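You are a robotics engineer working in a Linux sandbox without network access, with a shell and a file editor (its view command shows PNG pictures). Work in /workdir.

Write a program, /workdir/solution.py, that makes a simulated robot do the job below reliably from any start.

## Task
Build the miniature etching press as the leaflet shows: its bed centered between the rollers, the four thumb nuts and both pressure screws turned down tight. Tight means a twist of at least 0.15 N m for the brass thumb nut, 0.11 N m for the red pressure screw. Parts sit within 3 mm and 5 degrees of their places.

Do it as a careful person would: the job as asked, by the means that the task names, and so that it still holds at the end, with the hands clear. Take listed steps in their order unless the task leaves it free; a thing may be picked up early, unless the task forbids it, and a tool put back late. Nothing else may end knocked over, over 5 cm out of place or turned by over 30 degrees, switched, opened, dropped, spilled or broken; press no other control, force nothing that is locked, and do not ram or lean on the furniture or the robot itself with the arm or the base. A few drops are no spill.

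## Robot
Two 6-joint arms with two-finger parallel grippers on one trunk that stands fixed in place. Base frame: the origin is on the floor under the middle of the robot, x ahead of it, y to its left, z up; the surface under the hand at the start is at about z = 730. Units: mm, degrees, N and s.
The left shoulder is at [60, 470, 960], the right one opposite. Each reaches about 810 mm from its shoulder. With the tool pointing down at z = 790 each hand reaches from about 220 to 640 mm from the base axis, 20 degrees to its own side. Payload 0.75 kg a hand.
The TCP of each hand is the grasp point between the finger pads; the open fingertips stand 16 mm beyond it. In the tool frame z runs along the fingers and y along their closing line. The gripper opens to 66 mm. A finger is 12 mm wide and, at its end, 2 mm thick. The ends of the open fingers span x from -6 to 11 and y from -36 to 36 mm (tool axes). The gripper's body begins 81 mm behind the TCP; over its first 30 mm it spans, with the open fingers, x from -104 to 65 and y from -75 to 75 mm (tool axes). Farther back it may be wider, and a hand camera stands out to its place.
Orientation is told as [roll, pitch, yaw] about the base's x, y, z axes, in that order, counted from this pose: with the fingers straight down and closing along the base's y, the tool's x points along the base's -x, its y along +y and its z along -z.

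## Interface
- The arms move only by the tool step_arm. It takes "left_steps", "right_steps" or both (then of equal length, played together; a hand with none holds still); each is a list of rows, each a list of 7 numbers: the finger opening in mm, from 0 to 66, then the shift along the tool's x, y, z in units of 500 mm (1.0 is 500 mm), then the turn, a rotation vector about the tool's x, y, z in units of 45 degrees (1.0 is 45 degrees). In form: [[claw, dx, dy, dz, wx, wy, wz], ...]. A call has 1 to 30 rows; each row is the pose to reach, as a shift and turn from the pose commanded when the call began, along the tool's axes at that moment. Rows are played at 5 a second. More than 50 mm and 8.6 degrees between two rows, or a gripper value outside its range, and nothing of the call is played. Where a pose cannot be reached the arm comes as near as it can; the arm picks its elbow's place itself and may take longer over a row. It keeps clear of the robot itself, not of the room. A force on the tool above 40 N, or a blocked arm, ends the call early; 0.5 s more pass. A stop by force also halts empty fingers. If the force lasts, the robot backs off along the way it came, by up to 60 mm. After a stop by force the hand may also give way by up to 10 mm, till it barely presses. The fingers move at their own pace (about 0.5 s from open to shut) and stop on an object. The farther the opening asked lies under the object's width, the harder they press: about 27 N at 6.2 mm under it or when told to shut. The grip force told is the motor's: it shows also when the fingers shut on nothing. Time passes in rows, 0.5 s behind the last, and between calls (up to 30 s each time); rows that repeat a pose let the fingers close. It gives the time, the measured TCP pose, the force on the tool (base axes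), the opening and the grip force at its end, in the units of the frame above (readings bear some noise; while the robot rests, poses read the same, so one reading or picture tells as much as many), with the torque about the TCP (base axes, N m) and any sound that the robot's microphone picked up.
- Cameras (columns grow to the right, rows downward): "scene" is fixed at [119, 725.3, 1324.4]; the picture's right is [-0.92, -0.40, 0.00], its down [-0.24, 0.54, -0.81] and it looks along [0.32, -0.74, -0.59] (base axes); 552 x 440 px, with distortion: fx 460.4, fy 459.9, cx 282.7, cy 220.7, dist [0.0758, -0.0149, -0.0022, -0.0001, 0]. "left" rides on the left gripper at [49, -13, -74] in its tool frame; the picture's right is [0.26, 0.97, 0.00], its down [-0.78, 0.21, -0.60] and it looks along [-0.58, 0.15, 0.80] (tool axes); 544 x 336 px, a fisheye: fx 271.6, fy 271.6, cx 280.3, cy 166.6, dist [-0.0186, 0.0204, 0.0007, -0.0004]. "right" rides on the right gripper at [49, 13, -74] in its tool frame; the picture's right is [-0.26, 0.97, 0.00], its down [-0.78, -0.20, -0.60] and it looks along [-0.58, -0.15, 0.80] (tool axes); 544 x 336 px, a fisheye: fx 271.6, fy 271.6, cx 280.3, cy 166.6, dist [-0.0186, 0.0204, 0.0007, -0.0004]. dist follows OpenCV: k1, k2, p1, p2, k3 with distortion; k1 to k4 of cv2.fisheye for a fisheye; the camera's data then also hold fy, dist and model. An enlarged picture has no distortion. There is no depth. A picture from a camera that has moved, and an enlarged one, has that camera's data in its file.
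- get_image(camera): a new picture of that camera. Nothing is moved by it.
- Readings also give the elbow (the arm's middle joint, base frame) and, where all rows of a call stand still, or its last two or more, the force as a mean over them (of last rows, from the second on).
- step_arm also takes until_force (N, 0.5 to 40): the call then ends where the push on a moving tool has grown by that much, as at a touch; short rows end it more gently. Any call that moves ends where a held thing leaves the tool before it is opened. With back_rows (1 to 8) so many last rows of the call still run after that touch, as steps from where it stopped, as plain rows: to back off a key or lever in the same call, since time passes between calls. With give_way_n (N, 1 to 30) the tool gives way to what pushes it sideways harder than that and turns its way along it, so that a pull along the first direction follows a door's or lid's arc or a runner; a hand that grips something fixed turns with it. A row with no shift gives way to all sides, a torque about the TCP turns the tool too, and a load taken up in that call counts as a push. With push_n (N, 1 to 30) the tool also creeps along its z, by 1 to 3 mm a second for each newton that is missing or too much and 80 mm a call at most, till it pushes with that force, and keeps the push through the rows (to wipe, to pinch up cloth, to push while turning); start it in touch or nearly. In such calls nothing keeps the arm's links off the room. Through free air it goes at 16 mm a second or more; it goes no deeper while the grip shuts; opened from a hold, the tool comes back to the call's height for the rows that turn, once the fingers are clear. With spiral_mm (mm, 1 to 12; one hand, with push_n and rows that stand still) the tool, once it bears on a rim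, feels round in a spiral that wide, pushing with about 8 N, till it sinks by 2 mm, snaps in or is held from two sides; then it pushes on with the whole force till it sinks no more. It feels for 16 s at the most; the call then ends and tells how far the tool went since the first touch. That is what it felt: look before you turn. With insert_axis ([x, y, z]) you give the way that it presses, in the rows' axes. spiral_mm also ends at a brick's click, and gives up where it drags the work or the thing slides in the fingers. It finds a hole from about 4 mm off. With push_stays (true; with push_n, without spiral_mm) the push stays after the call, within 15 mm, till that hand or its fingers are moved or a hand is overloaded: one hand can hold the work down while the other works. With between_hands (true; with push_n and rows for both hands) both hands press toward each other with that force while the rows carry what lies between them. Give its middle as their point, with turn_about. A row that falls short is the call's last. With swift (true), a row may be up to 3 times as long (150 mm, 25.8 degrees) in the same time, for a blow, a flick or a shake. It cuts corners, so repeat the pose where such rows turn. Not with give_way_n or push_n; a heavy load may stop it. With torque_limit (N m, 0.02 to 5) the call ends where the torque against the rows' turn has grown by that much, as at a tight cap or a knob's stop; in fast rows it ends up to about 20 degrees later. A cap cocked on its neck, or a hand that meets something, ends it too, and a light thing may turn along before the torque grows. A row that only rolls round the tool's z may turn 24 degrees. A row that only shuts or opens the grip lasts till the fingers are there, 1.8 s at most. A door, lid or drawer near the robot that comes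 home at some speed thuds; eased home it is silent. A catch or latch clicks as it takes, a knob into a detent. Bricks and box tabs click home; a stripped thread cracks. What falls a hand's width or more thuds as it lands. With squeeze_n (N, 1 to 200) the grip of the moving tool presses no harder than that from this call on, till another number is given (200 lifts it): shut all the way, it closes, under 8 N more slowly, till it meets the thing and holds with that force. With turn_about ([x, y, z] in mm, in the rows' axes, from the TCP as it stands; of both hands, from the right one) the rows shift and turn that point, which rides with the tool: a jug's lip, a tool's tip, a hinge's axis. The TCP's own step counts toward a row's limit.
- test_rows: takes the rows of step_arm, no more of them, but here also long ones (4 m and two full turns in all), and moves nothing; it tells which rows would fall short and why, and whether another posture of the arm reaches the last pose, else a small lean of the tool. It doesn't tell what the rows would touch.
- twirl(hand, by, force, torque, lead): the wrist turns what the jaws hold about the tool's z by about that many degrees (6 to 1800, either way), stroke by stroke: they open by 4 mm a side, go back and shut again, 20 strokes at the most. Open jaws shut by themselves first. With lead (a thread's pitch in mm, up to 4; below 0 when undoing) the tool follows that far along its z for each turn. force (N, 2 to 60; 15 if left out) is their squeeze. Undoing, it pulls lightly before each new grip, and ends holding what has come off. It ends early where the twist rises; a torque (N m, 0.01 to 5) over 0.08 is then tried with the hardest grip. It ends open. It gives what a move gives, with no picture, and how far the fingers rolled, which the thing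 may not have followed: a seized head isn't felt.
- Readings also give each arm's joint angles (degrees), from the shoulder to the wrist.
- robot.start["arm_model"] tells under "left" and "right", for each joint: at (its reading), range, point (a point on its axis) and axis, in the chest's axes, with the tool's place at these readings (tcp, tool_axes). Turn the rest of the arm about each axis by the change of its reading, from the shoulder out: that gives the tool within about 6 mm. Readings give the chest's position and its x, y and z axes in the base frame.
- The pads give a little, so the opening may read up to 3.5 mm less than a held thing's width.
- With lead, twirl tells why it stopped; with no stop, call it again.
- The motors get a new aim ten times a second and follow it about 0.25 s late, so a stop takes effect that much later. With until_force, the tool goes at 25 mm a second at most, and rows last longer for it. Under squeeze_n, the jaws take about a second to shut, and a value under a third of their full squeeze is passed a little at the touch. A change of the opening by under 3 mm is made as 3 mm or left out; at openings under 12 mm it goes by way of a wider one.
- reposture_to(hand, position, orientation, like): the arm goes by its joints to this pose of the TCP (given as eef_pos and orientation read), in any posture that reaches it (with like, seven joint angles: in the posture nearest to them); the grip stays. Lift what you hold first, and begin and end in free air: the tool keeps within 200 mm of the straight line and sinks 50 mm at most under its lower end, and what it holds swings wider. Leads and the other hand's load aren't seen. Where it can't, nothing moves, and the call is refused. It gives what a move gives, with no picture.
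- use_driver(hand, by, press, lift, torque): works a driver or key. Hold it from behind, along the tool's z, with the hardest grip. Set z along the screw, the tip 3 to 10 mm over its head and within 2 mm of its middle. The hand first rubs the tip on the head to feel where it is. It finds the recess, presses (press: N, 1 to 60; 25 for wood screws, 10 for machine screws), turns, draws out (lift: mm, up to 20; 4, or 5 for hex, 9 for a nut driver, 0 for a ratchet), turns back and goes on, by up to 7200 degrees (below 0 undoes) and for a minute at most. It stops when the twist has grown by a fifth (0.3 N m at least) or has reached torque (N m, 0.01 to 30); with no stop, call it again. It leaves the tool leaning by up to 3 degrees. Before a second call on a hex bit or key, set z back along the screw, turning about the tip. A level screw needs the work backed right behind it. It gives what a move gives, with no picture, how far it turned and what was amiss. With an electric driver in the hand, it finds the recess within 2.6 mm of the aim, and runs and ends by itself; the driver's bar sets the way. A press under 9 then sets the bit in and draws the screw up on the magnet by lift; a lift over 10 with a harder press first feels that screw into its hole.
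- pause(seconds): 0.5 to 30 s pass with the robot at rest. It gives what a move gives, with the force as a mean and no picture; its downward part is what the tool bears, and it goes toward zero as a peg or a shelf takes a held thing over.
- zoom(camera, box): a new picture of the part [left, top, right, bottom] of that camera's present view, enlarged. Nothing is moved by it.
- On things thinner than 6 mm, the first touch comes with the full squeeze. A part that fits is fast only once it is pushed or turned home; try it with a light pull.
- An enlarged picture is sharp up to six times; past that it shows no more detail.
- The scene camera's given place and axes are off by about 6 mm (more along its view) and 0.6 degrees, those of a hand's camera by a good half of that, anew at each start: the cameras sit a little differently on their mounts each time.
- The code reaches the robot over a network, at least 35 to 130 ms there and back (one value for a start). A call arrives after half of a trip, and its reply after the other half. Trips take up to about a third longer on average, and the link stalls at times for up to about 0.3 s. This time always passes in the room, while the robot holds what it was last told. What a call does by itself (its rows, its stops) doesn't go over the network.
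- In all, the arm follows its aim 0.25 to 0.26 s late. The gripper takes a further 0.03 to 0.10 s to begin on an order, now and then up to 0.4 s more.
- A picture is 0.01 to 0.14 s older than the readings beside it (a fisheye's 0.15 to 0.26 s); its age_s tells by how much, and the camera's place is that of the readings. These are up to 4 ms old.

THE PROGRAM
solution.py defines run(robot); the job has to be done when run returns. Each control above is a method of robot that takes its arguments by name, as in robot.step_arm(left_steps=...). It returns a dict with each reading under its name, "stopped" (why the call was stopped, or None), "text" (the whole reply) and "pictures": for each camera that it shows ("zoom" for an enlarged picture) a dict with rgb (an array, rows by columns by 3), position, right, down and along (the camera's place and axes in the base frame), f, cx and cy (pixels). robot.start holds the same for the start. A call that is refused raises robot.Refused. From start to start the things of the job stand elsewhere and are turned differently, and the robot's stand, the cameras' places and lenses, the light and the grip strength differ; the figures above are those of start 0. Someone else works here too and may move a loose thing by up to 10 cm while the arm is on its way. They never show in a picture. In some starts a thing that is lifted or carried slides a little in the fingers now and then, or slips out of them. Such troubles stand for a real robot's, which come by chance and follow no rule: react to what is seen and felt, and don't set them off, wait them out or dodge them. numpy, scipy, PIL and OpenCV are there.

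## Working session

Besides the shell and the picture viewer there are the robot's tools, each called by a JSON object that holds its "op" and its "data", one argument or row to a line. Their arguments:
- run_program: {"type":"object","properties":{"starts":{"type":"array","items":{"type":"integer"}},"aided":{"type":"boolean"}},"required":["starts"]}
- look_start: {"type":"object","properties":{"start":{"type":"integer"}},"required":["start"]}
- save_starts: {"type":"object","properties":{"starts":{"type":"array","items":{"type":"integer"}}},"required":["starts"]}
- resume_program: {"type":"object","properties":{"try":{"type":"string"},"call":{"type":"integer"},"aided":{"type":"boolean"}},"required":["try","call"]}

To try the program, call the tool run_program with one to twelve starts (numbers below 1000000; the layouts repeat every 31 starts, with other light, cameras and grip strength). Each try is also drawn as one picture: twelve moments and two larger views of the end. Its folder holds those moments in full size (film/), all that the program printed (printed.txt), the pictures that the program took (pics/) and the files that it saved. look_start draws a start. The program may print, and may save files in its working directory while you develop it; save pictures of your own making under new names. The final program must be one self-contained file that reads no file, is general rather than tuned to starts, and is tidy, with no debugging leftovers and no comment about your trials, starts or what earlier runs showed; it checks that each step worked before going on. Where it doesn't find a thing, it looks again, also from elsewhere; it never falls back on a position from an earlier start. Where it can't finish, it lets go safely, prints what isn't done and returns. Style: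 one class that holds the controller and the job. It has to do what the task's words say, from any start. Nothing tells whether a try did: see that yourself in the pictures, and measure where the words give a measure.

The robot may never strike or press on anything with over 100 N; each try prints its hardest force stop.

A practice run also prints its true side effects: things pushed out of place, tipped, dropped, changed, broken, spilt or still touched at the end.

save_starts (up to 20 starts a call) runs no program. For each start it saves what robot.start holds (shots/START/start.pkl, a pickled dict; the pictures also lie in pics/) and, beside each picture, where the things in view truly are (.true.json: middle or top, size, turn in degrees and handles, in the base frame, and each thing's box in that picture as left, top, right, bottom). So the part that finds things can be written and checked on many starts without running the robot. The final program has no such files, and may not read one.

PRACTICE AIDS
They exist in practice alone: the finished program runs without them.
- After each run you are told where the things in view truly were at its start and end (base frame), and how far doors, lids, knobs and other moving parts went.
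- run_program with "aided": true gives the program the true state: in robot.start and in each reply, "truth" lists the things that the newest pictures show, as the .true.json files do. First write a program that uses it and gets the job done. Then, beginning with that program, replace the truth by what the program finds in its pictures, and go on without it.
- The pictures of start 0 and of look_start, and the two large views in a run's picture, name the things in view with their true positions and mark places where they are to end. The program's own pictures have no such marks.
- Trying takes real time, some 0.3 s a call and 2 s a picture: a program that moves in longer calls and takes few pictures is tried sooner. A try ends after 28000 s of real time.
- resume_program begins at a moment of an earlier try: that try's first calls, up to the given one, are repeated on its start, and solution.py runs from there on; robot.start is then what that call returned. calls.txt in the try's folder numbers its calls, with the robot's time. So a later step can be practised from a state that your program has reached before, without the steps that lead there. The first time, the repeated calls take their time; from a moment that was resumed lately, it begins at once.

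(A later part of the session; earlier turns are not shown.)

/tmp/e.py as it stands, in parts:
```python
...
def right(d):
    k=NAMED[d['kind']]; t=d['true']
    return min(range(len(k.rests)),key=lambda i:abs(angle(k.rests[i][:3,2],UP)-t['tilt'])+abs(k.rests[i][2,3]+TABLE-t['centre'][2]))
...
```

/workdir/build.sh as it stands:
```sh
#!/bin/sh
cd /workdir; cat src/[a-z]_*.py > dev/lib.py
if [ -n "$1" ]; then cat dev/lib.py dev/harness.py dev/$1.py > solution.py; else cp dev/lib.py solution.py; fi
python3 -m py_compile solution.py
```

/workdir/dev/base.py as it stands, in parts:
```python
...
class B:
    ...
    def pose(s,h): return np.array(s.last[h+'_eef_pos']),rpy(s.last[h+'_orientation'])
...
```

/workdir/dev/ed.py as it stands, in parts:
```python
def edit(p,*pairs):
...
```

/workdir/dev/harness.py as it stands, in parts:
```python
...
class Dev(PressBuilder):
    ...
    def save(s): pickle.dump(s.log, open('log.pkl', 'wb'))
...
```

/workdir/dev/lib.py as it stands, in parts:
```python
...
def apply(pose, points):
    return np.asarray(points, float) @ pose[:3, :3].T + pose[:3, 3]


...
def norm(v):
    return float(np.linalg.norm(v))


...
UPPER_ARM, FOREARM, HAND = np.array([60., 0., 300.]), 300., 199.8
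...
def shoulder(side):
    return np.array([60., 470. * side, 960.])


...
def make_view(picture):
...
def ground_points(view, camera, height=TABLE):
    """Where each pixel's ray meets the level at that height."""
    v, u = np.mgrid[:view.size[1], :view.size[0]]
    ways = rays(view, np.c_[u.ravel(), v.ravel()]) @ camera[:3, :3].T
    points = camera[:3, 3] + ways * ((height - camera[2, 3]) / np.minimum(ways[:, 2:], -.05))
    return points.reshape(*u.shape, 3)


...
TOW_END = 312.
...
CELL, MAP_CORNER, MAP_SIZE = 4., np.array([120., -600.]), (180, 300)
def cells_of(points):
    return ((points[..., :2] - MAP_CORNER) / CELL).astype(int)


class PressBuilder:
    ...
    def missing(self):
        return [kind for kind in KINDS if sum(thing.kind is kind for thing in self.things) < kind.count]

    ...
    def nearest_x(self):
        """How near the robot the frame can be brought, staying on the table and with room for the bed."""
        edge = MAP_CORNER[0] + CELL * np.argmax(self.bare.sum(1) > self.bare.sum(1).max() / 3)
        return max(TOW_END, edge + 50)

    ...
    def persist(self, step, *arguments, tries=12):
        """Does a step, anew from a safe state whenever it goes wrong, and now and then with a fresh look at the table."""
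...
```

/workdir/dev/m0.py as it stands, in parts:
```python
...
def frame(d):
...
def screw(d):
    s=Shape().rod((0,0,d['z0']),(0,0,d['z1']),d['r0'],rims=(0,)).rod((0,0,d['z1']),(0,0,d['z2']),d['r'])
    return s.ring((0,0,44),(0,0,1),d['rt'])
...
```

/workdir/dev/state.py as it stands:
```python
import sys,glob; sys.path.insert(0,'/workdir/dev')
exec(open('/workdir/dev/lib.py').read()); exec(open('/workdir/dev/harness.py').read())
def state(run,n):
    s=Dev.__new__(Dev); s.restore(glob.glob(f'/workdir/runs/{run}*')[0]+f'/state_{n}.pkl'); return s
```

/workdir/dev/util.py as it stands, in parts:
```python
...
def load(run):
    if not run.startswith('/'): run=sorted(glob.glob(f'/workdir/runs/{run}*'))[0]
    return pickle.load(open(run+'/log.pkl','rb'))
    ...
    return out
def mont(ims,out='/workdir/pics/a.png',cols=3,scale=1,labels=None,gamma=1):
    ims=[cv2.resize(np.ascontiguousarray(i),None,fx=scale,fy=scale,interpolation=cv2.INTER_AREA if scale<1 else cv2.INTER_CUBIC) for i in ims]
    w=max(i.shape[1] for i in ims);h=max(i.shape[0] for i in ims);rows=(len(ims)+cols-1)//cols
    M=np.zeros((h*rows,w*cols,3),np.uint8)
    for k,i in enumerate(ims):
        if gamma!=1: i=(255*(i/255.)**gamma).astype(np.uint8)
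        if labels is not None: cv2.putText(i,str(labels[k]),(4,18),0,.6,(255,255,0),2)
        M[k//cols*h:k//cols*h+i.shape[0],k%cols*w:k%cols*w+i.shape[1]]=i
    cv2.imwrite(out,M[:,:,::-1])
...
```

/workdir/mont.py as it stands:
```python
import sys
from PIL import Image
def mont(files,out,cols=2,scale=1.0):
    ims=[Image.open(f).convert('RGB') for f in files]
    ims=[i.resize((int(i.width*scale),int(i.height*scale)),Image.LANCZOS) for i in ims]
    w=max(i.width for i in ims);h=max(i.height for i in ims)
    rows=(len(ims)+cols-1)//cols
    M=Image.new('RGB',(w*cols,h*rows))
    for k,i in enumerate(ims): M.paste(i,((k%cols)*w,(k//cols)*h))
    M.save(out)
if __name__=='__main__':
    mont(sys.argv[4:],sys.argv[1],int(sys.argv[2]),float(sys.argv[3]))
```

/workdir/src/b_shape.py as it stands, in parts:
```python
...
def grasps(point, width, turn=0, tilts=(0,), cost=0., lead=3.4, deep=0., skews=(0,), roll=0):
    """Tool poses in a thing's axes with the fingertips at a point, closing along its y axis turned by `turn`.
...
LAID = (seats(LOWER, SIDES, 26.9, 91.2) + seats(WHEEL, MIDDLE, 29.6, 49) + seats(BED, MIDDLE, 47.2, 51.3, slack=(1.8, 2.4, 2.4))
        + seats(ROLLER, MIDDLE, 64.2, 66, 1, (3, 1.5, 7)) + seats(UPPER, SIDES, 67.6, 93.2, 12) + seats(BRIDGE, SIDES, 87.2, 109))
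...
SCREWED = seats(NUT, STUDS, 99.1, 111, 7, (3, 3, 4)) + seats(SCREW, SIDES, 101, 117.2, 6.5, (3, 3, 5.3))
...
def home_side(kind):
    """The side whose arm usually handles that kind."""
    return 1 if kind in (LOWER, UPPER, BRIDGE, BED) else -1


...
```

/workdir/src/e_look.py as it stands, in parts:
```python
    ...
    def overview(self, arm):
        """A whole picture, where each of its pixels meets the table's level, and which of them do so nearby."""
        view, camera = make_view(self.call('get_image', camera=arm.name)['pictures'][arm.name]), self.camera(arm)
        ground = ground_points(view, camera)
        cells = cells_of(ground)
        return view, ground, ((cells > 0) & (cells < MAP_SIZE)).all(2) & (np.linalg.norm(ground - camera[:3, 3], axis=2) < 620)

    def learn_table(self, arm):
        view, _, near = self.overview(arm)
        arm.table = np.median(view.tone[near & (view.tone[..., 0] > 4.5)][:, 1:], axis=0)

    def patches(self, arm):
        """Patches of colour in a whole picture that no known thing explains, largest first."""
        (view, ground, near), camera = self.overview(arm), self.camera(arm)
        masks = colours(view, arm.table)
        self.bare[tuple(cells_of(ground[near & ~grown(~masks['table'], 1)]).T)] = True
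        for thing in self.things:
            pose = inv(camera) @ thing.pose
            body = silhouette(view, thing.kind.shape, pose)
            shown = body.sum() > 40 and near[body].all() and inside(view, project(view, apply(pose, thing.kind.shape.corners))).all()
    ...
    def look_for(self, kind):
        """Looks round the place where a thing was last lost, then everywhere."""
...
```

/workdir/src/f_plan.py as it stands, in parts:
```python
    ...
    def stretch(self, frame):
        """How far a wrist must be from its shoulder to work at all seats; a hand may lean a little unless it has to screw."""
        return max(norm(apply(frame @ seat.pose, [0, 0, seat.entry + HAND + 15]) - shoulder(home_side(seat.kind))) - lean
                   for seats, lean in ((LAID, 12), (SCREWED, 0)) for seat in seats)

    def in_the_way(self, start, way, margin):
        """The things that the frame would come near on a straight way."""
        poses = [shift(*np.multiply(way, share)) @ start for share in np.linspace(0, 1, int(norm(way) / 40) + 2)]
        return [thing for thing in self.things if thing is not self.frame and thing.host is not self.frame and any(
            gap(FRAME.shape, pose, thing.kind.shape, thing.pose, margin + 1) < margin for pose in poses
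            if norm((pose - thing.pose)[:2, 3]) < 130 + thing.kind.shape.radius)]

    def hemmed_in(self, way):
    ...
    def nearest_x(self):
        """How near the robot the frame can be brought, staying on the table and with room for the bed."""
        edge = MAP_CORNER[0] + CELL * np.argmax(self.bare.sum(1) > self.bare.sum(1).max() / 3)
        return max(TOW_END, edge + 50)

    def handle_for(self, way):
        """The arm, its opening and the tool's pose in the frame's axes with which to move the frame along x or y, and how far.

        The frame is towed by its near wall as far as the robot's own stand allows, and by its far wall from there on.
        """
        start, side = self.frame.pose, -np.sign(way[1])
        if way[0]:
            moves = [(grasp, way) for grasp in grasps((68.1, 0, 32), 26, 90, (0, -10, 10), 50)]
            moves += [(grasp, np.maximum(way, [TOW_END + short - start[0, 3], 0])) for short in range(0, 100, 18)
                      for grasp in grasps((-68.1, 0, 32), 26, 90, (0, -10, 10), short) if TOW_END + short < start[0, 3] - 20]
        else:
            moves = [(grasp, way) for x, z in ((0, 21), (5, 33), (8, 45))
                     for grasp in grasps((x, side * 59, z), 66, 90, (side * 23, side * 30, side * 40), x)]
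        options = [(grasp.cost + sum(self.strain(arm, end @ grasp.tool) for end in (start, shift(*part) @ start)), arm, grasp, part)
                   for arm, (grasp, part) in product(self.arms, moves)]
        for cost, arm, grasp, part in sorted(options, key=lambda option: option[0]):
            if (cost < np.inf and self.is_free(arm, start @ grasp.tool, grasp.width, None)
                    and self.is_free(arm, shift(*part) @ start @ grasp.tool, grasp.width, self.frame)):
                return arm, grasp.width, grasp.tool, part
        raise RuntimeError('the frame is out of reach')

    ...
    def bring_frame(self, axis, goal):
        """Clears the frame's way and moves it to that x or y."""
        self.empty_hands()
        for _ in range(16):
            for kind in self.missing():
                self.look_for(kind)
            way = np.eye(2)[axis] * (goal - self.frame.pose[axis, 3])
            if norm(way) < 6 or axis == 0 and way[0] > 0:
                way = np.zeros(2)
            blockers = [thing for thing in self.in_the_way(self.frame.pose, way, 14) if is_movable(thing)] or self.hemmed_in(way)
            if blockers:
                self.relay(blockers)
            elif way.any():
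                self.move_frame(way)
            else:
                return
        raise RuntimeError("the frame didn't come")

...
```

```bash
cd /workdir; ls runs/053_start24/pics | grep png | awk -F_ '$1>=2660 && $1<=2730' | tr '\n' ' '; sed -n 2670,2716p runs/053_start24/calls.txt | tr '\n' ';'; cat dev/mont.py 2>/dev/null | head -20; ls dev | tr '\n' ' '
```

```text
2660_left.png 2661_zoom.png 2662_zoom.png 2666_left.png 2669_left.png 2670_zoom.png 2671_zoom.png 2672_zoom.png 2673_zoom.png 2676_left.png 2679_left.png 2680_zoom.png 2683_left.png 2686_left.png 2691_right.png 2694_right.png 2697_right.png 2700_right.png 2701_zoom.png 2706_left.png 2707_zoom.png 2710_left.png 2713_left.png 2714_zoom.png 2717_left.png 2722_right.png 2725_right.png 2728_right.png 2670 2650.0 s step_arm;2671 2650.1 s get_image;2672 2652.5 s reposture_to;2673 2653.4 s step_arm;2674 2655.6 s reposture_to;2675 2656.6 s step_arm;2676 2656.7 s get_image;2677 2657.9 s reposture_to;2678 2658.9 s step_arm;2679 2659.0 s get_image;2680 2660.1 s reposture_to;2681 2661.1 s step_arm;2682 2661.2 s get_image;2683 2662.3 s reposture_to;2684 2663.2 s step_arm;2685 2663.3 s get_image;2686 2666.6 s reposture_to;2687 2667.5 s step_arm;2688 2670.1 s reposture_to;2689 2671.1 s step_arm;2690 2671.1 s get_image;2691 2671.3 s zoom;2692 2674.3 s step_arm;2693 2678.7 s step_arm;2694 2683.3 s step_arm;2695 2684.8 s step_arm;2696 2686.6 s step_arm;2697 2688.0 s step_arm;2698 2689.0 s step_arm;2699 2690.0 s step_arm;2700 2691.0 s step_arm;2701 2692.0 s step_arm;2702 2692.9 s step_arm;2703 2693.9 s step_arm;2704 2694.9 s step_arm;2705 2695.9 s step_arm;2706 2696.8 s step_arm;2707 2697.8 s step_arm;2708 2698.8 s step_arm;2709 2699.8 s step_arm;2710 2700.8 s step_arm;2711 2701.7 s step_arm;2712 2702.7 s step_arm;2713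 2703.7 s step_arm;2714 2704.7 s step_arm;2715 2705.6 s step_arm;2716 2706.6 s step_arm;base.py beliefs.npy c1.py calls.py caselib.py cases.py cases_051_start124.pkl cases_051_start128.pkl cases_051_start132.pkl cases_051_start145.pkl chk.py dims.py dims2.py e1.py e2.py e3.py e4.py ed.py f1.py f2.py final_047.py final_053.py frames.py full.py geo.py harness.py hops.py hops2.py k1.py k2.py k3.py lib.py m0.py masks.py nt.sh offall.sh offmc.py offplan.py pp.py r1.py r2.py refit.py replay.py rises.py seatstats.py sol_051.py state.py stations.py t1.py t2.py tight.py topmap.py util.py vis.py x1.py x10.py x11.py x12.py x13.py x14.py x15.py x16.py x17.py x18.py x19.py x2.py x3.py x4.py x5.py x6.py x7.py x8.py x9.py 
```

```bash
cd /workdir; cat > dev/pc.py <<'E'
# montage of an unaided run's pictures by call number: pc.py RUN cols scale n,n,a-b
import sys,glob,os,cv2,numpy as np
d=glob.glob('/workdir/runs/%s*'%sys.argv[1])[0]
calls=[(int(l.split()[0]),l.split()[3]) for l in open(d+'/calls.txt') if len(l.split())>3]
pics=sorted((p for p in glob.glob(d+'/pics/*.png') if not os.path.basename(p).startswith('000_')),key=lambda p:int(os.path.basename(p).split('_')[0]))
idx={n:p for n,p in zip([n for n,c in calls if c in('zoom','get_image')],pics)}
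want=[]
for w in sys.argv[4].split(','):
    a,_,b=w.partition('-'); want+=[n for n in range(int(a),int(b or a)+1) if n in idx]
sc=float(sys.argv[3]); cols=int(sys.argv[2]); ims=[]
H=544 if any('zoom' in idx[n] for n in want) else 336
for n in want:
    im=cv2.imread(idx[n]); c=np.zeros((H,544,3),np.uint8); c[:im.shape[0],:im.shape[1]]=im[:H,:544]
    c=cv2.resize(c,None,fx=sc,fy=sc,interpolation=cv2.INTER_AREA); cv2.putText(c,'%d %s'%(n,idx[n].split('_')[-1][0]),(3,16),0,.55,(0,255,255),2); ims.append(c)
while len(ims)%cols: ims.append(ims[0]*0)
cv2.imwrite('/workdir/pics/a.png',np.vstack([np.hstack(ims[i:i+cols]) for i in range(0,len(ims),cols)]))
E
python3 dev/pc.py 053_start24 3 0.7 2690-2740
```

```text
(no output)
```

View /workdir/pics/a.png

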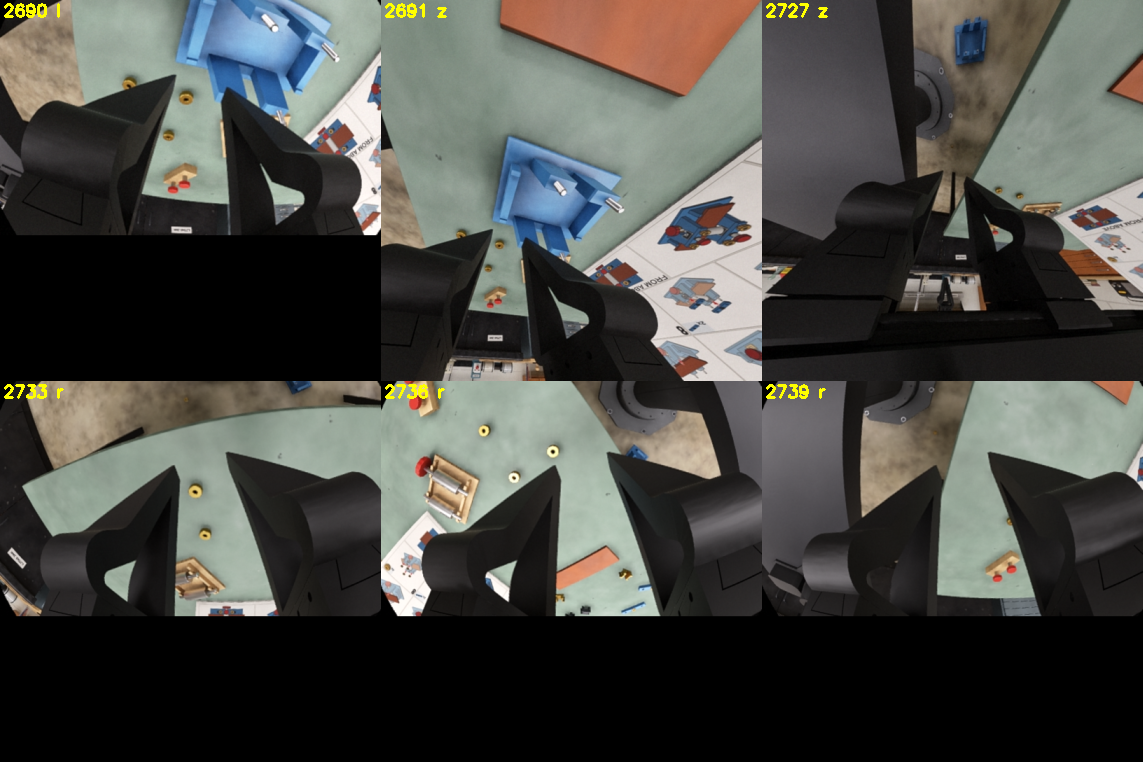

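```bash
cd /workdir; cat > dev/x20.py <<'E'
def run(robot):
    s=Dev(robot)
    try:
        s.persist(s.calibrate); s.persist(s.survey); print([k.name for k in s.missing()], s.nearest_x())
    finally: s.save()
E
./build.sh x20; rm -rf runs/053_start28/pics; cd runs/053_start24/pics; ls | awk -F_ '$1+0>2800' | xargs rm -f; cd /workdir; cat src/c_vis.py | sed -n 1,75p
```

```text
# ---------------------------------------------------------------- pictures (points are in the camera's axes)

def make_view(picture):
    told = shift(*picture['position'])
    told[:3, :3] = Rotation.from_matrix(np.array([picture[k] for k in ('right', 'down', 'along')]).T).as_matrix()
    rgb = np.ascontiguousarray(picture['rgb'])
    r, g, b = np.moveaxis(np.log(cv2.GaussianBlur(rgb.astype(np.float32), (0, 0), .8) + 14), 2, 0)
    return Record(rgb=rgb, told=told, size=np.array(rgb.shape[1::-1]), tone=np.dstack([(r + g + b) / 3, 1.2 * (r - g), .9 * (b - g)]),
                  f=np.array([picture['f'], picture.get('fy', picture['f'])]), centre=np.array([picture['cx'], picture['cy']]),
                  fisheye=np.r_[picture['dist'][::-1], 1] if picture.get('model') == 'fisheye' else None, responses={})


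def project(view, points):
    p = np.atleast_2d(points)
    if view.fisheye is None:
        return p[:, :2] / np.maximum(p[:, 2:], 1.) * view.f + view.centre
    r = np.hypot(p[:, 0], p[:, 1]) + 1e-9
    t = np.arctan2(r, p[:, 2])
    return p[:, :2] * (t * np.polyval(view.fisheye, t * t) / r)[:, None] * view.f + view.centre


def rays(view, pixels):
    xy = (np.atleast_2d(pixels) - view.centre) / view.f
    if view.fisheye is None:
        return unit(np.c_[xy, np.ones(len(xy))])
    t = bent = np.linalg.norm(xy, axis=1, keepdims=True) + 1e-9
    for _ in range(5):
        t = bent / np.polyval(view.fisheye, t * t)
    return np.c_[xy / bent * np.sin(t), np.cos(t)]


def inside(view, pixels, margin=3):
    return ((pixels >= margin) & (pixels <= view.size - 1 - margin)).all(-1)


def visible(view, shape, pose, blockers, spacing=6.):
    """The edge points that the picture should show, their directions, and what share they are of the unhindered view."""
    eye = inv(pose)[:3, 3]
    step = float(2 ** (np.round(2 * np.log2(spacing * norm(pose[:3, 3]) / view.f[0])) / 2))
    points, ways = edges(shape, step, eye)
    facing = (np.abs((ways * unit(eye - points)).sum(1)) < .97) & ~hides(shape, points, eye, -.12)
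    seen = apply(pose, points)
    keep = facing & inside(view, project(view, seen)) & (seen[:, 2] > 15)
    for other, place, grow in blockers:
        back = inv(place)
        keep[keep] = ~hides(other, apply(back, seen[keep]), back[:3, 3], grow)
    return points[keep], ways[keep], keep.sum() / (facing.sum() + 1)


def normals_at(view, pose, points, ways):
    pixels = project(view, apply(pose, points))
    along = unit(project(view, apply(pose, points + .2 * ways)) - pixels)
    return pixels, np.c_[-along[:, 1], along[:, 0]]


def match(view, pixels, normals, reach):
    """For each edge point: how far along its normal the likeliest colour step lies, and how clear that step is."""
    offsets = np.arange(-np.ceil(reach) - 2, np.ceil(reach) + 2.1)
    profile = 0
    for side in (-1.5, 0, 1.5):
        at = (pixels[:, None] + normals[:, None] * offsets[:, None] + side * normals[:, None, ::-1] * [1, -1]).astype(np.float32)
        profile = profile + cv2.remap(view.tone, at[..., 0], at[..., 1], cv2.INTER_LINEAR, borderMode=cv2.BORDER_REPLICATE) / 3
    slope = np.linalg.norm(profile[:, 2:] - profile[:, :-2], axis=2) / 2
    left, mid, right = slope[:, :-2], slope[:, 1:-1], slope[:, 2:]
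    peak = (mid >= left) & (mid > right) & (mid > .012)
    offset = np.where(peak, offsets[2:-2] + .5 * (left - right) / np.minimum(left - 2 * mid + right, -1e-9), 0)
    trust = peak * np.minimum(mid / .07, 1) * (1 + np.minimum(mid, .3))
    best = np.argmax(trust / (1 + (offset / (.4 * reach)) ** 2), axis=1)
    return offset[np.arange(len(best)), best], trust[np.arange(len(best)), best]


def stiffness(slack, pose=np.eye(4)):
    """The weight of a prior, in the axes of a thing at pose, that is off by slack (shifts, then turns) in outer axes."""
    axes = np.kron(np.eye(2), pose[:3, :3])
```

{"op": "run_program", "data": {
  "starts": [24,28,55,59],
  "aided": true
}}

```text
start 24: the program ran to its end; ended at 146 s after 150 calls; force stops 0; side effects: none; picture: runs/055_start24/film.png
truly, at the start (base frame, mm): handwheel roller middle [627.0, -179.0, 755.0], turned -67.0 degrees; miniature press bed middle [550.0, 184.0, 734.0], turned -87.0 degrees; plain steel roller middle [685.0, -143.0, 755.0], turned -67.0 degrees; brass lower bearing middle [668.0, 251.0, 739.0], turned -118.0 degrees; black upper bearing middle [714.0, 363.0, 741.0], turned -88.0 degrees; press bridge middle [414.0, 99.0, 736.0], turned 23.0 degrees; brass lower bearing middle [465.0, 265.0, 739.0], turned -158.0 degrees; black upper bearing middle [647.0, 355.0, 741.0], turned -139.0 degrees; press bridge middle [395.0, 18.0, 736.0], turned 73.0 degrees; brass thumb nut middle [422.0, -81.0, 737.0], turned -151.0 degrees; brass thumb nut middle [369.0, -38.0, 737.0], turned -92.0 degrees; red pressure screw middle [553.0, -320.0, 758.0], turned -114.0 degrees; brass thumb nut middle [507.0, -85.0, 737.0], turned -67.0 degrees; brass thumb nut middle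 [495.0, -185.0, 737.0], turned -93.0 degrees; red pressure screw middle [533.0, -367.0, 758.0], turned -114.0 degrees; miniature press frame middle [565.0, 30.0, 782.0], turned -90.0 degrees
truly, at the end (base frame, mm): handwheel roller middle [627.0, -179.0, 755.0], turned -67.0 degrees; miniature press bed middle [550.0, 184.0, 734.0], turned -87.0 degrees; plain steel roller middle [685.0, -143.0, 755.0], turned -67.0 degrees; brass lower bearing middle [668.0, 251.0, 739.0], turned -118.0 degrees; black upper bearing middle [714.0, 363.0, 741.0], turned -88.0 degrees; press bridge middle [414.0, 99.0, 736.0], turned 23.0 degrees; brass lower bearing middle [465.0, 265.0, 739.0], turned -158.0 degrees; black upper bearing middle [647.0, 355.0, 741.0], turned -139.0 degrees; press bridge middle [395.0, 18.0, 736.0], turned 73.0 degrees; brass thumb nut middle [422.0, -81.0, 737.0], turned -151.0 degrees; brass thumb nut middle [369.0, -38.0, 737.0], turned -92.0 degrees; red pressure screw middle [553.0, -320.0, 758.0], turned -114.0 degrees; brass thumb nut middle [507.0, -85.0, 737.0], turned -67.0 degrees; brass thumb nut middle [495.0, -185.0, 737.0], turned -93.0 degrees; red pressure screw middle [533.0, -367.0, 758.0], turned -114.0 degrees; miniature press frame middle [565.0, 30.0, 782.0], turned -90.0 degrees
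['thumb nut', 'pressure screw', 'handwheel roller', 'plain roller', 'screw block', 'roller rest'] 312.0

start 28: the program ran to its end; ended at 141 s after 149 calls; force stops 0; side effects: none; picture: runs/055_start28/film.png
truly, at the start (base frame, mm): handwheel roller middle [563.0, -208.0, 755.0], turned -108.0 degrees; miniature press bed middle [617.0, 95.0, 734.0], turned -91.0 degrees; plain steel roller middle [631.0, -220.0, 755.0], turned -108.0 degrees; brass lower bearing middle [432.0, -64.0, 739.0], turned 52.0 degrees; black upper bearing middle [681.0, 186.0, 741.0], turned -7.0 degrees; press bridge middle [544.0, 301.0, 736.0], turned 144.0 degrees; brass lower bearing middle [390.0, 168.0, 739.0], turned 159.0 degrees; black upper bearing middle [610.0, 266.0, 741.0], turned -120.0 degrees; press bridge middle [508.0, 178.0, 736.0], turned 105.0 degrees; brass thumb nut middle [456.0, -112.0, 737.0], turned -102.0 degrees; brass thumb nut middle [490.0, -182.0, 737.0], turned 19.0 degrees; red pressure screw middle [627.0, -343.0, 758.0], turned -102.0 degrees; brass thumb nut middle [403.0, -149.0, 737.0], turned -105.0 degrees; brass thumb nut middle [378.0, -204.0, 737.0], turned -73.0 degrees; red pressure screw middle [615.0, -394.0, 758.0], turned -102.0 degrees; miniature press frame middle [565.0, -20.0, 782.0], turned -90.0 degrees
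truly, at the end (base frame, mm): handwheel roller middle [563.0, -208.0, 755.0], turned -108.0 degrees; miniature press bed middle [617.0, 95.0, 734.0], turned -91.0 degrees; plain steel roller middle [631.0, -220.0, 755.0], turned -108.0 degrees; brass lower bearing middle [432.0, -64.0, 739.0], turned 52.0 degrees; black upper bearing middle [681.0, 186.0, 741.0], turned -7.0 degrees; press bridge middle [544.0, 301.0, 736.0], turned 144.0 degrees; brass lower bearing middle [390.0, 168.0, 739.0], turned 159.0 degrees; black upper bearing middle [610.0, 266.0, 741.0], turned -120.0 degrees; press bridge middle [508.0, 178.0, 736.0], turned 105.0 degrees; brass thumb nut middle [456.0, -112.0, 737.0], turned -102.0 degrees; brass thumb nut middle [490.0, -182.0, 737.0], turned 19.0 degrees; red pressure screw middle [627.0, -343.0, 758.0], turned -102.0 degrees; brass thumb nut middle [403.0, -149.0, 737.0], turned -105.0 degrees; brass thumb nut middle [378.0, -204.0, 737.0], turned -73.0 degrees; red pressure screw middle [615.0, -394.0, 758.0], turned -102.0 degrees; roller rest middle [599.0, -207.0, 743.0], turned -108.0 degrees
['pressure screw', 'handwheel roller', 'plain roller', 'screw block', 'roller rest'] 312.0

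start 55: the program ran to its end; ended at 167 s after 164 calls; force stops 0; side effects: none; picture: runs/055_start55/film.png
truly, at the start (base frame, mm): handwheel roller middle [627.0, -179.0, 755.0], turned -67.0 degrees; miniature press bed middle [550.0, 184.0, 734.0], turned -87.0 degrees; plain steel roller middle [685.0, -143.0, 755.0], turned -67.0 degrees; brass lower bearing middle [668.0, 251.0, 739.0], turned -118.0 degrees; black upper bearing middle [714.0, 363.0, 741.0], turned -88.0 degrees; press bridge middle [414.0, 99.0, 736.0], turned 23.0 degrees; brass lower bearing middle [465.0, 265.0, 739.0], turned -158.0 degrees; black upper bearing middle [647.0, 355.0, 741.0], turned -139.0 degrees; press bridge middle [395.0, 18.0, 736.0], turned 73.0 degrees; brass thumb nut middle [422.0, -81.0, 737.0], turned -151.0 degrees; brass thumb nut middle [369.0, -38.0, 737.0], turned -92.0 degrees; red pressure screw middle [553.0, -320.0, 758.0], turned -114.0 degrees; brass thumb nut middle [507.0, -85.0, 737.0], turned -67.0 degrees; brass thumb nut middle [495.0, -185.0, 737.0], turned -93.0 degrees; red pressure screw middle [533.0, -367.0, 758.0], turned -114.0 degrees; miniature press frame middle [565.0, 30.0, 782.0], turned -90.0 degrees
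truly, at the end (base frame, mm): handwheel roller middle [627.0, -179.0, 755.0], turned -67.0 degrees; miniature press bed middle [550.0, 184.0, 734.0], turned -87.0 degrees; plain steel roller middle [685.0, -143.0, 755.0], turned -67.0 degrees; brass lower bearing middle [668.0, 251.0, 739.0], turned -118.0 degrees; black upper bearing middle [714.0, 363.0, 741.0], turned -88.0 degrees; press bridge middle [414.0, 99.0, 736.0], turned 23.0 degrees; brass lower bearing middle [465.0, 265.0, 739.0], turned -158.0 degrees; black upper bearing middle [647.0, 355.0, 741.0], turned -139.0 degrees; press bridge middle [395.0, 18.0, 736.0], turned 73.0 degrees; brass thumb nut middle [422.0, -81.0, 737.0], turned -151.0 degrees; brass thumb nut middle [369.0, -38.0, 737.0], turned -92.0 degrees; red pressure screw middle [553.0, -320.0, 758.0], turned -114.0 degrees; brass thumb nut middle [507.0, -85.0, 737.0], turned -67.0 degrees; brass thumb nut middle [495.0, -185.0, 737.0], turned -93.0 degrees; red pressure screw middle [533.0, -367.0, 758.0], turned -114.0 degrees; miniature press frame middle [565.0, 30.0, 782.0], turned -90.0 degrees
['thumb nut', 'pressure screw', 'screw block'] 312.0

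start 59: the program ran to its end; ended at 147 s after 144 calls; force stops 0; side effects: none; picture: runs/055_start59/film.png
truly, at the start (base frame, mm): handwheel roller middle [563.0, -209.0, 755.0], turned -108.0 degrees; miniature press bed middle [617.0, 95.0, 734.0], turned -91.0 degrees; plain steel roller middle [631.0, -220.0, 755.0], turned -108.0 degrees; brass lower bearing middle [432.0, -64.0, 739.0], turned 52.0 degrees; black upper bearing middle [681.0, 185.0, 741.0], turned -7.0 degrees; press bridge middle [544.0, 301.0, 736.0], turned 144.0 degrees; brass lower bearing middle [390.0, 168.0, 739.0], turned 159.0 degrees; black upper bearing middle [610.0, 266.0, 741.0], turned -120.0 degrees; press bridge middle [508.0, 178.0, 736.0], turned 105.0 degrees; brass thumb nut middle [456.0, -113.0, 737.0], turned -102.0 degrees; brass thumb nut middle [490.0, -182.0, 737.0], turned 19.0 degrees; red pressure screw middle [626.0, -343.0, 758.0], turned -102.0 degrees; brass thumb nut middle [403.0, -149.0, 737.0], turned -106.0 degrees; brass thumb nut middle [378.0, -204.0, 737.0], turned -73.0 degrees; red pressure screw middle [615.0, -394.0, 758.0], turned -102.0 degrees; roller rest middle [599.0, -207.0, 743.0], turned -108.0 degrees
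truly, at the end (base frame, mm): handwheel roller middle [563.0, -209.0, 755.0], turned -108.0 degrees; miniature press bed middle [617.0, 95.0, 734.0], turned -91.0 degrees; plain steel roller middle [631.0, -220.0, 755.0], turned -108.0 degrees; brass lower bearing middle [432.0, -64.0, 739.0], turned 52.0 degrees; black upper bearing middle [681.0, 185.0, 741.0], turned -7.0 degrees; press bridge middle [544.0, 301.0, 736.0], turned 144.0 degrees; brass lower bearing middle [390.0, 168.0, 739.0], turned 159.0 degrees; black upper bearing middle [610.0, 266.0, 741.0], turned -120.0 degrees; press bridge middle [508.0, 178.0, 736.0], turned 105.0 degrees; brass thumb nut middle [456.0, -113.0, 737.0], turned -102.0 degrees; brass thumb nut middle [490.0, -182.0, 737.0], turned 19.0 degrees; red pressure screw middle [626.0, -343.0, 758.0], turned -102.0 degrees; brass thumb nut middle [403.0, -149.0, 737.0], turned -106.0 degrees; brass thumb nut middle [378.0, -204.0, 737.0], turned -73.0 degrees; red pressure screw middle [615.0, -394.0, 758.0], turned -102.0 degrees; miniature press frame middle [565.0, -20.0, 782.0], turned -90.0 degrees
['pressure screw', 'handwheel roller', 'plain roller', 'screw block', 'roller rest'] 312.0
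```

```bash
cd /workdir; sed -n '/^def colours/,/^def [a-z]*(/p' src/c_vis.py; sed -n '/^def ground_points/,/^$/p' src/c_vis.py; ls runs/055_start24/*.pkl; cd dev; python3 - <<'E'
from state import *
ims=[]
for k in 24,28,55,59:
    n=max(int(p.split('_')[-1][:-4]) for p in glob.glob(f'/workdir/runs/055_start{k}/state_*'))
    s=state(f'055_start{k}',n); print(k,s.left.table,s.right.table)
    ims.append(s.bare[::-1,::-1]*255)
cv2.imwrite('/workdir/pics/b.png',cv2.resize(np.vstack([np.hstack(ims[:2]),np.hstack(ims[2:])]).astype(np.uint8),None,fx=1.5,fy=1.5))
E
cd ..; python3 dev/pc.py 055_start24 4 0.55 1-36
```

```text
def colours(view, table):
    """A mask for each colour of the job, told from the table's own colour in this camera."""
    red, blue = view.tone[..., 1] - table[0], view.tone[..., 2] - table[1]
    glare = (view.tone[..., 0] > 5.25) & (red > .06) & (red < .3) & (blue < 0)
    return {'table': (np.hypot(red, blue) < .065) & (view.tone[..., 0] > 3.9),
            'blue': (red < -.12) & (blue > .1),
            'brass': (blue < -.17) & (blue < -.85 * red) | glare,
            'wood': (red > .17) & (blue < -.3 * red) & (blue > -.85 * red) | glare,
            'orange': (red > .33) & (red < .85) & (blue > -.4 * red),
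            'red': (red > .75) & (blue > -.3 * red),
            'grey': (np.hypot(red - .11, blue - .07) < .075) & (red + blue > .08)}


def pixels_of(view, pose, points):
    u, v = np.clip(project(view, apply(pose, points)).round(), 0, view.size - 1).astype(int).T
    return v, u


def share_on(mask, view, pose, points):
    """The share of a shape's points that fall on the mask."""
    return mask[pixels_of(view, pose, points)].sum() / (len(points) + 1e-9)


def explained(view, shape, found):
def ground_points(view, camera, height=TABLE):
    """Where each pixel's ray meets the level at that height."""
    v, u = np.mgrid[:view.size[1], :view.size[0]]
    ways = rays(view, np.c_[u.ravel(), v.ravel()]) @ camera[:3, :3].T
    points = camera[:3, 3] + ways * ((height - camera[2, 3]) / np.minimum(ways[:, 2:], -.05))
    return points.reshape(*u.shape, 3)

runs/055_start24/log.pkl
runs/055_start24/state_150.pkl
runs/055_start24/state_45.pkl
24 [-0.09 -0.07] [ 0.09 -0.11]
28 [-0.05 -0.1 ] [ 0.02 -0.09]
55 [-0.05 -0.06] [-0.01 -0.06]
59 [-0.06 -0.08] [ 0.01 -0.09]
```

View /workdir/pics/a.png

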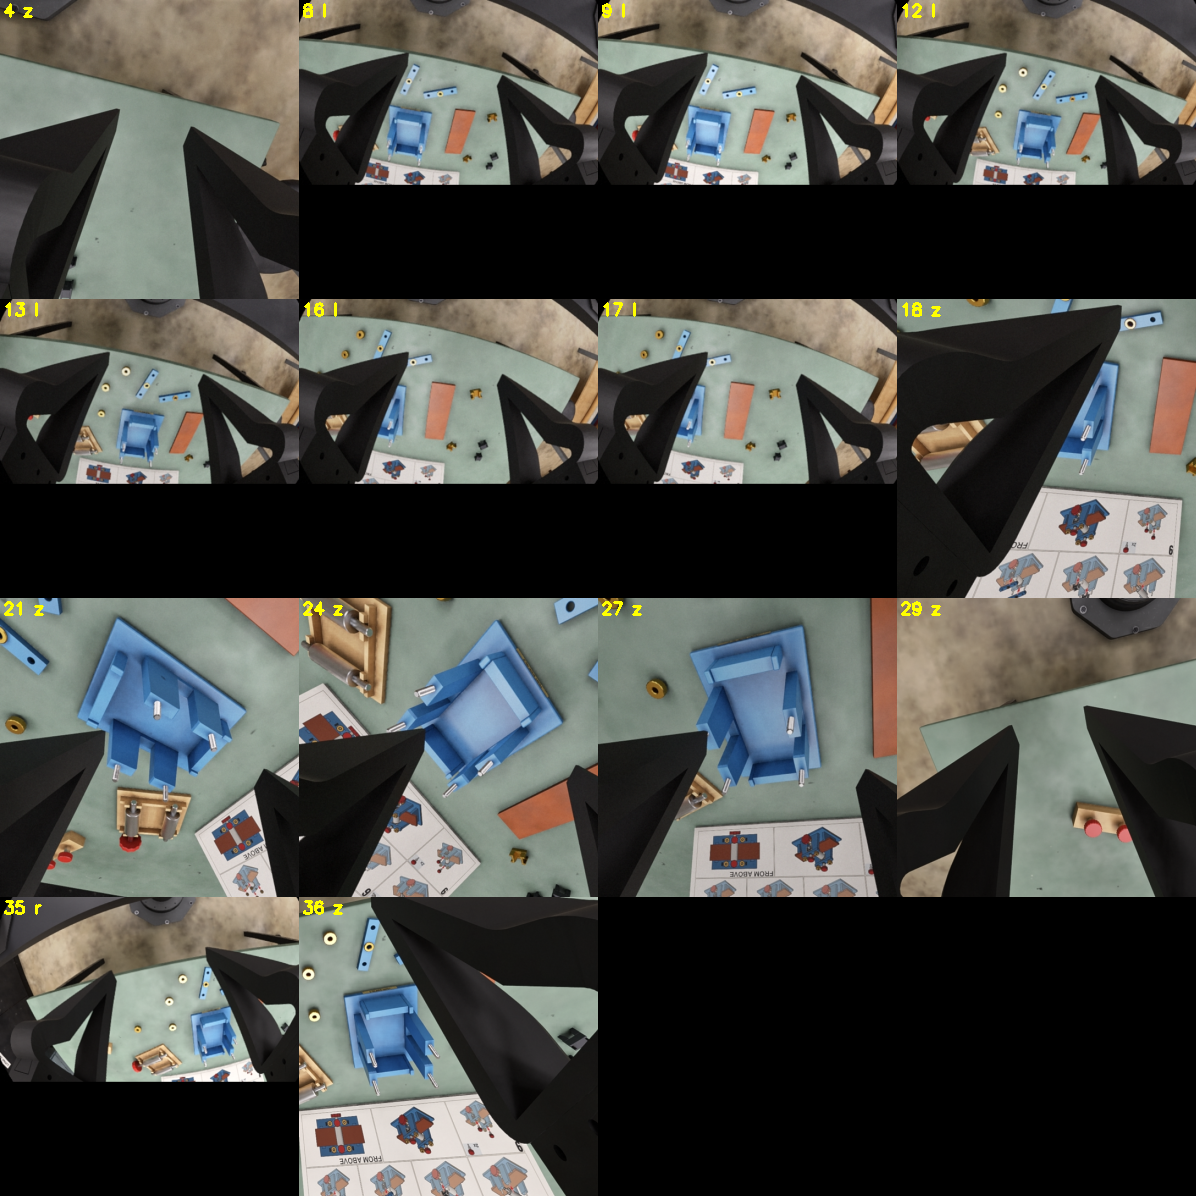

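```bash
cd /workdir; cd dev; cat > tcol.py <<'E'
from state import *
np.set_printoptions(precision=3)
def mode(t,r):
    t=t[::len(t)//600+1]; a=np.linalg.norm(t[:,None]-t,axis=2)<r; k=a.sum(1).argmax()
    far=np.linalg.norm(t-t[k],axis=1)>.1
    return np.median(t[np.linalg.norm(t-t[k],axis=1)<.065],axis=0),a[k].mean(),a[far].mean(1).max() if far.any() else 0
for d in sorted(glob.glob('/workdir/runs/05[25]_*')):
    L=pickle.load(open(d+'/log.pkl','rb')); done=set(); out=[]
    for n,name,kw,r,st in L:
        if name=='get_image' and kw['camera'] not in done:
            c=kw['camera']; done.add(c); p=dict(r['pics'][c]); p['rgb']=cv2.imdecode(p['png'],1)[:,:,::-1]; v=make_view(p)
            g=ground_points(v,v.told); cells=cells_of(g); near=((cells > 0) & (cells < MAP_SIZE)).all(2) & (np.linalg.norm(g - v.told[:3, 3], axis=2) < 620)
            t=v.tone[near&(v.tone[...,0]>4.5)][:,1:]
            m,a,b=mode(t,.025); out.append('%s med %s mode %s %.2f/%.2f'%(c[0],np.median(t,axis=0),m,a,b))
    print(d[14:],*out)
E
python3 tcol.py
```

```text
052_start155 l med [-0.117 -0.027] mode [-0.13 -0.02] 0.42/0.20 r med [-0.087 -0.042] mode [-0.096 -0.038] 0.49/0.16
052_start158 l med [-0.077 -0.025] mode [-0.095 -0.02 ] 0.48/0.20 r med [-0.095 -0.032] mode [-0.113 -0.027] 0.43/0.16
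052_start164 l med [-0.091 -0.042] mode [-0.099 -0.037] 0.45/0.21 r med [-0.083 -0.069] mode [-0.098 -0.063] 0.41/0.20
052_start174 l med [-0.118 -0.028] mode [-0.126 -0.024] 0.49/0.16 r med [-0.088 -0.033] mode [-0.096 -0.027] 0.54/0.16
052_start22 l med [-0.129 -0.048] mode [-0.132 -0.049] 0.57/0.05 r med [-0.106 -0.06 ] mode [-0.11  -0.061] 0.65/0.04
052_start45 l med [-0.069 -0.091] mode [-0.068 -0.092] 0.70/0.03 r med [-0.163 -0.044] mode [-0.166 -0.044] 0.69/0.04
052_start49 l med [-0.12  -0.059] mode [-0.122 -0.061] 0.67/0.06 r med [-0.158 -0.046] mode [-0.161 -0.045] 0.71/0.04
052_start51 l med [-0.114 -0.066] mode [-0.116 -0.066] 0.61/0.08 r med [-0.117 -0.068] mode [-0.124 -0.065] 0.60/0.11
052_start52 l med [-0.142 -0.023] mode [-0.143 -0.025] 0.63/0.07 r med [-0.047 -0.073] mode [-0.051 -0.073] 0.62/0.05
052_start53 l med [-0.12  -0.097] mode [-0.121 -0.098] 0.64/0.04 r med [-0.094 -0.112] mode [-0.099 -0.11 ] 0.62/0.05
052_start54 l med [-0.094 -0.056] mode [-0.098 -0.056] 0.57/0.10 r med [-0.129 -0.04 ] mode [-0.134 -0.038] 0.67/0.08
052_start84 l med [-0.192 -0.036] mode [-0.194 -0.037] 0.61/0.04 r med [-0.167 -0.038] mode [-0.172 -0.038] 0.63/0.04
055_start24 l med [-0.029 -0.081] mode [-0.102 -0.064] 0.36/0.19 r med [ 0.087 -0.11 ] mode [-0.099 -0.064] 0.33/0.27
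055_start28 l med [ 0.024 -0.099] mode [-0.085 -0.085] 0.33/0.19 r med [ 0.012 -0.082] mode [-0.131 -0.063] 0.37/0.25
055_start55 l med [ 0.061 -0.09 ] mode [-0.058 -0.048] 0.34/0.17 r med [-0.008 -0.058] mode [-0.137 -0.008] 0.30/0.20
055_start59 l med [ 0.05 -0.1 ] mode [-0.066 -0.074] 0.38/0.26 r med [ 0.032 -0.093] mode [-0.143 -0.035] 0.33/0.29
```

```bash
cd /workdir; python3 - <<'E'
exec(open('dev/ed.py').read())
edit('src/e_look.py',(("    def learn_table(self, arm):","    def patches("),'''    def learn_table(self, arm):
        """Takes the commonest colour round the frame for the table's, or that well ahead of the robot till the frame is found."""
        view, ground, near = self.overview(arm)
        near &= np.linalg.norm(ground - self.frame.pose[:3, 3], axis=2) < 230 if self.things else ground[..., 0] > 380
        tones = view.tone[near & (view.tone[..., 0] > 4.5)][:, 1:]
        tones = tones[::len(tones) // 600 + 1]
        apart = np.linalg.norm(tones[:, None] - tones, axis=2)
        arm.table = np.median(tones[apart[(apart < .025).sum(1).argmax()] < .065], axis=0)

'''))
edit('src/f_plan.py',
(('        """How far a wrist must be from its shoulder','    def in_the_way'),'''        """How far a wrist must be from its shoulder to work at all seats; a hand may lean a little unless it has to screw.

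        It counts most where not even the nearer arm comes over a thread with ease.
        """
        def away(seat, side):
            return norm(apply(frame @ seat.pose, [0, 0, seat.entry + HAND + 15]) - shoulder(side))

        usual = max(away(seat, home_side(seat.kind)) - lean for seats, lean in ((LAID, 12), (SCREWED, 0)) for seat in seats)
        return usual + 3 * max(0., *(min(away(seat, 1), away(seat, -1)) - 555 for seat in SCREWED))

'''),
("        return max(TOW_END, edge + 50)\n","        return max(TOW_END, edge + np.interp(edge, (285, 320), (50, 62)))\n"),
("grasps((-68.1, 0, 32), 26, 90, (0, -10, 10), short)","grasps((-68.1, 0, 32), 26, 90, range(-25, 26, 5), short)"),
("            for kind in self.missing():\n                self.look_for(kind)","            for kind in self.missing()[:1]:\n                self.look_for(kind)"))
E
./build.sh; cd dev; (for k in 24 55 86 117; do python3 offmc.py plain $k $((k+1)); done > /tmp/mc1.txt &) ; for k in 28 59 90 121; do python3 offmc.py plain $k $((k+1)); done > /tmp/mc2.txt; sleep 10; cat /tmp/mc[12].txt
```

```text
24 L24 5s [565.  30.   0.] r:thumb(369,-38)c0.0 t0 A(460,-280,737 t0) l:bridg(414,99)c0.0 t0 A(480,420,735 t0) l:bridg(395,18)c0.2 t0 A(480,340,735 t0) (the frame is out of reach) (the frame is out of reach) (the frame is out of reach) !!!! the frame is out of reach
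55 L24 6s [565.  30.   0.] r:thumb(369,-38)c0.0 t0 A(460,-280,737 t0) l:bridg(414,99)c0.0 t0 A(480,420,735 t0) l:bridg(395,18)c0.2 t0 A(480,340,735 t0) (the frame is out of reach) (the frame is out of reach) (the frame is out of reach) !!!! the frame is out of reach
86 L24 6s [565.  30.   0.] r:thumb(369,-38)c0.0 t0 A(460,-280,737 t0) l:bridg(414,99)c0.0 t0 A(480,420,735 t0) l:bridg(395,18)c0.2 t0 A(480,340,735 t0) (the frame is out of reach) (the frame is out of reach) (the frame is out of reach) !!!! the frame is out of reach
117 L24 5s [565.  30.   0.] r:thumb(369,-38)c0.0 t0 A(460,-280,737 t0) l:bridg(414,99)c0.0 t0 A(480,420,735 t0) l:bridg(395,18)c0.2 t0 A(480,340,735 t0) (the frame is out of reach) (the frame is out of reach) (the frame is out of reach) !!!! the frame is out of reach
28 L28 5s [565. -20.   0.] r:lower(432,-64)c0.1 t0 A(460,-280,739 t0) (the frame is out of reach) (the frame is out of reach) (the frame is out of reach) !!!! the frame is out of reach
59 L28 5s [565. -20.   0.] r:lower(432,-64)c0.1 t0 A(460,-280,739 t0) (the frame is out of reach) (the frame is out of reach) (the frame is out of reach) !!!! the frame is out of reach
90 L28 5s [565. -20.   0.] r:lower(432,-64)c0.1 t0 A(460,-280,739 t0) (the frame is out of reach) (the frame is out of reach) (the frame is out of reach) !!!! the frame is out of reach
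121 L28 5s [565. -20.   0.] r:lower(432,-64)c0.1 t0 A(460,-280,739 t0) (the frame is out of reach) (the frame is out of reach) (the frame is out of reach) !!!! the frame is out of reach
```

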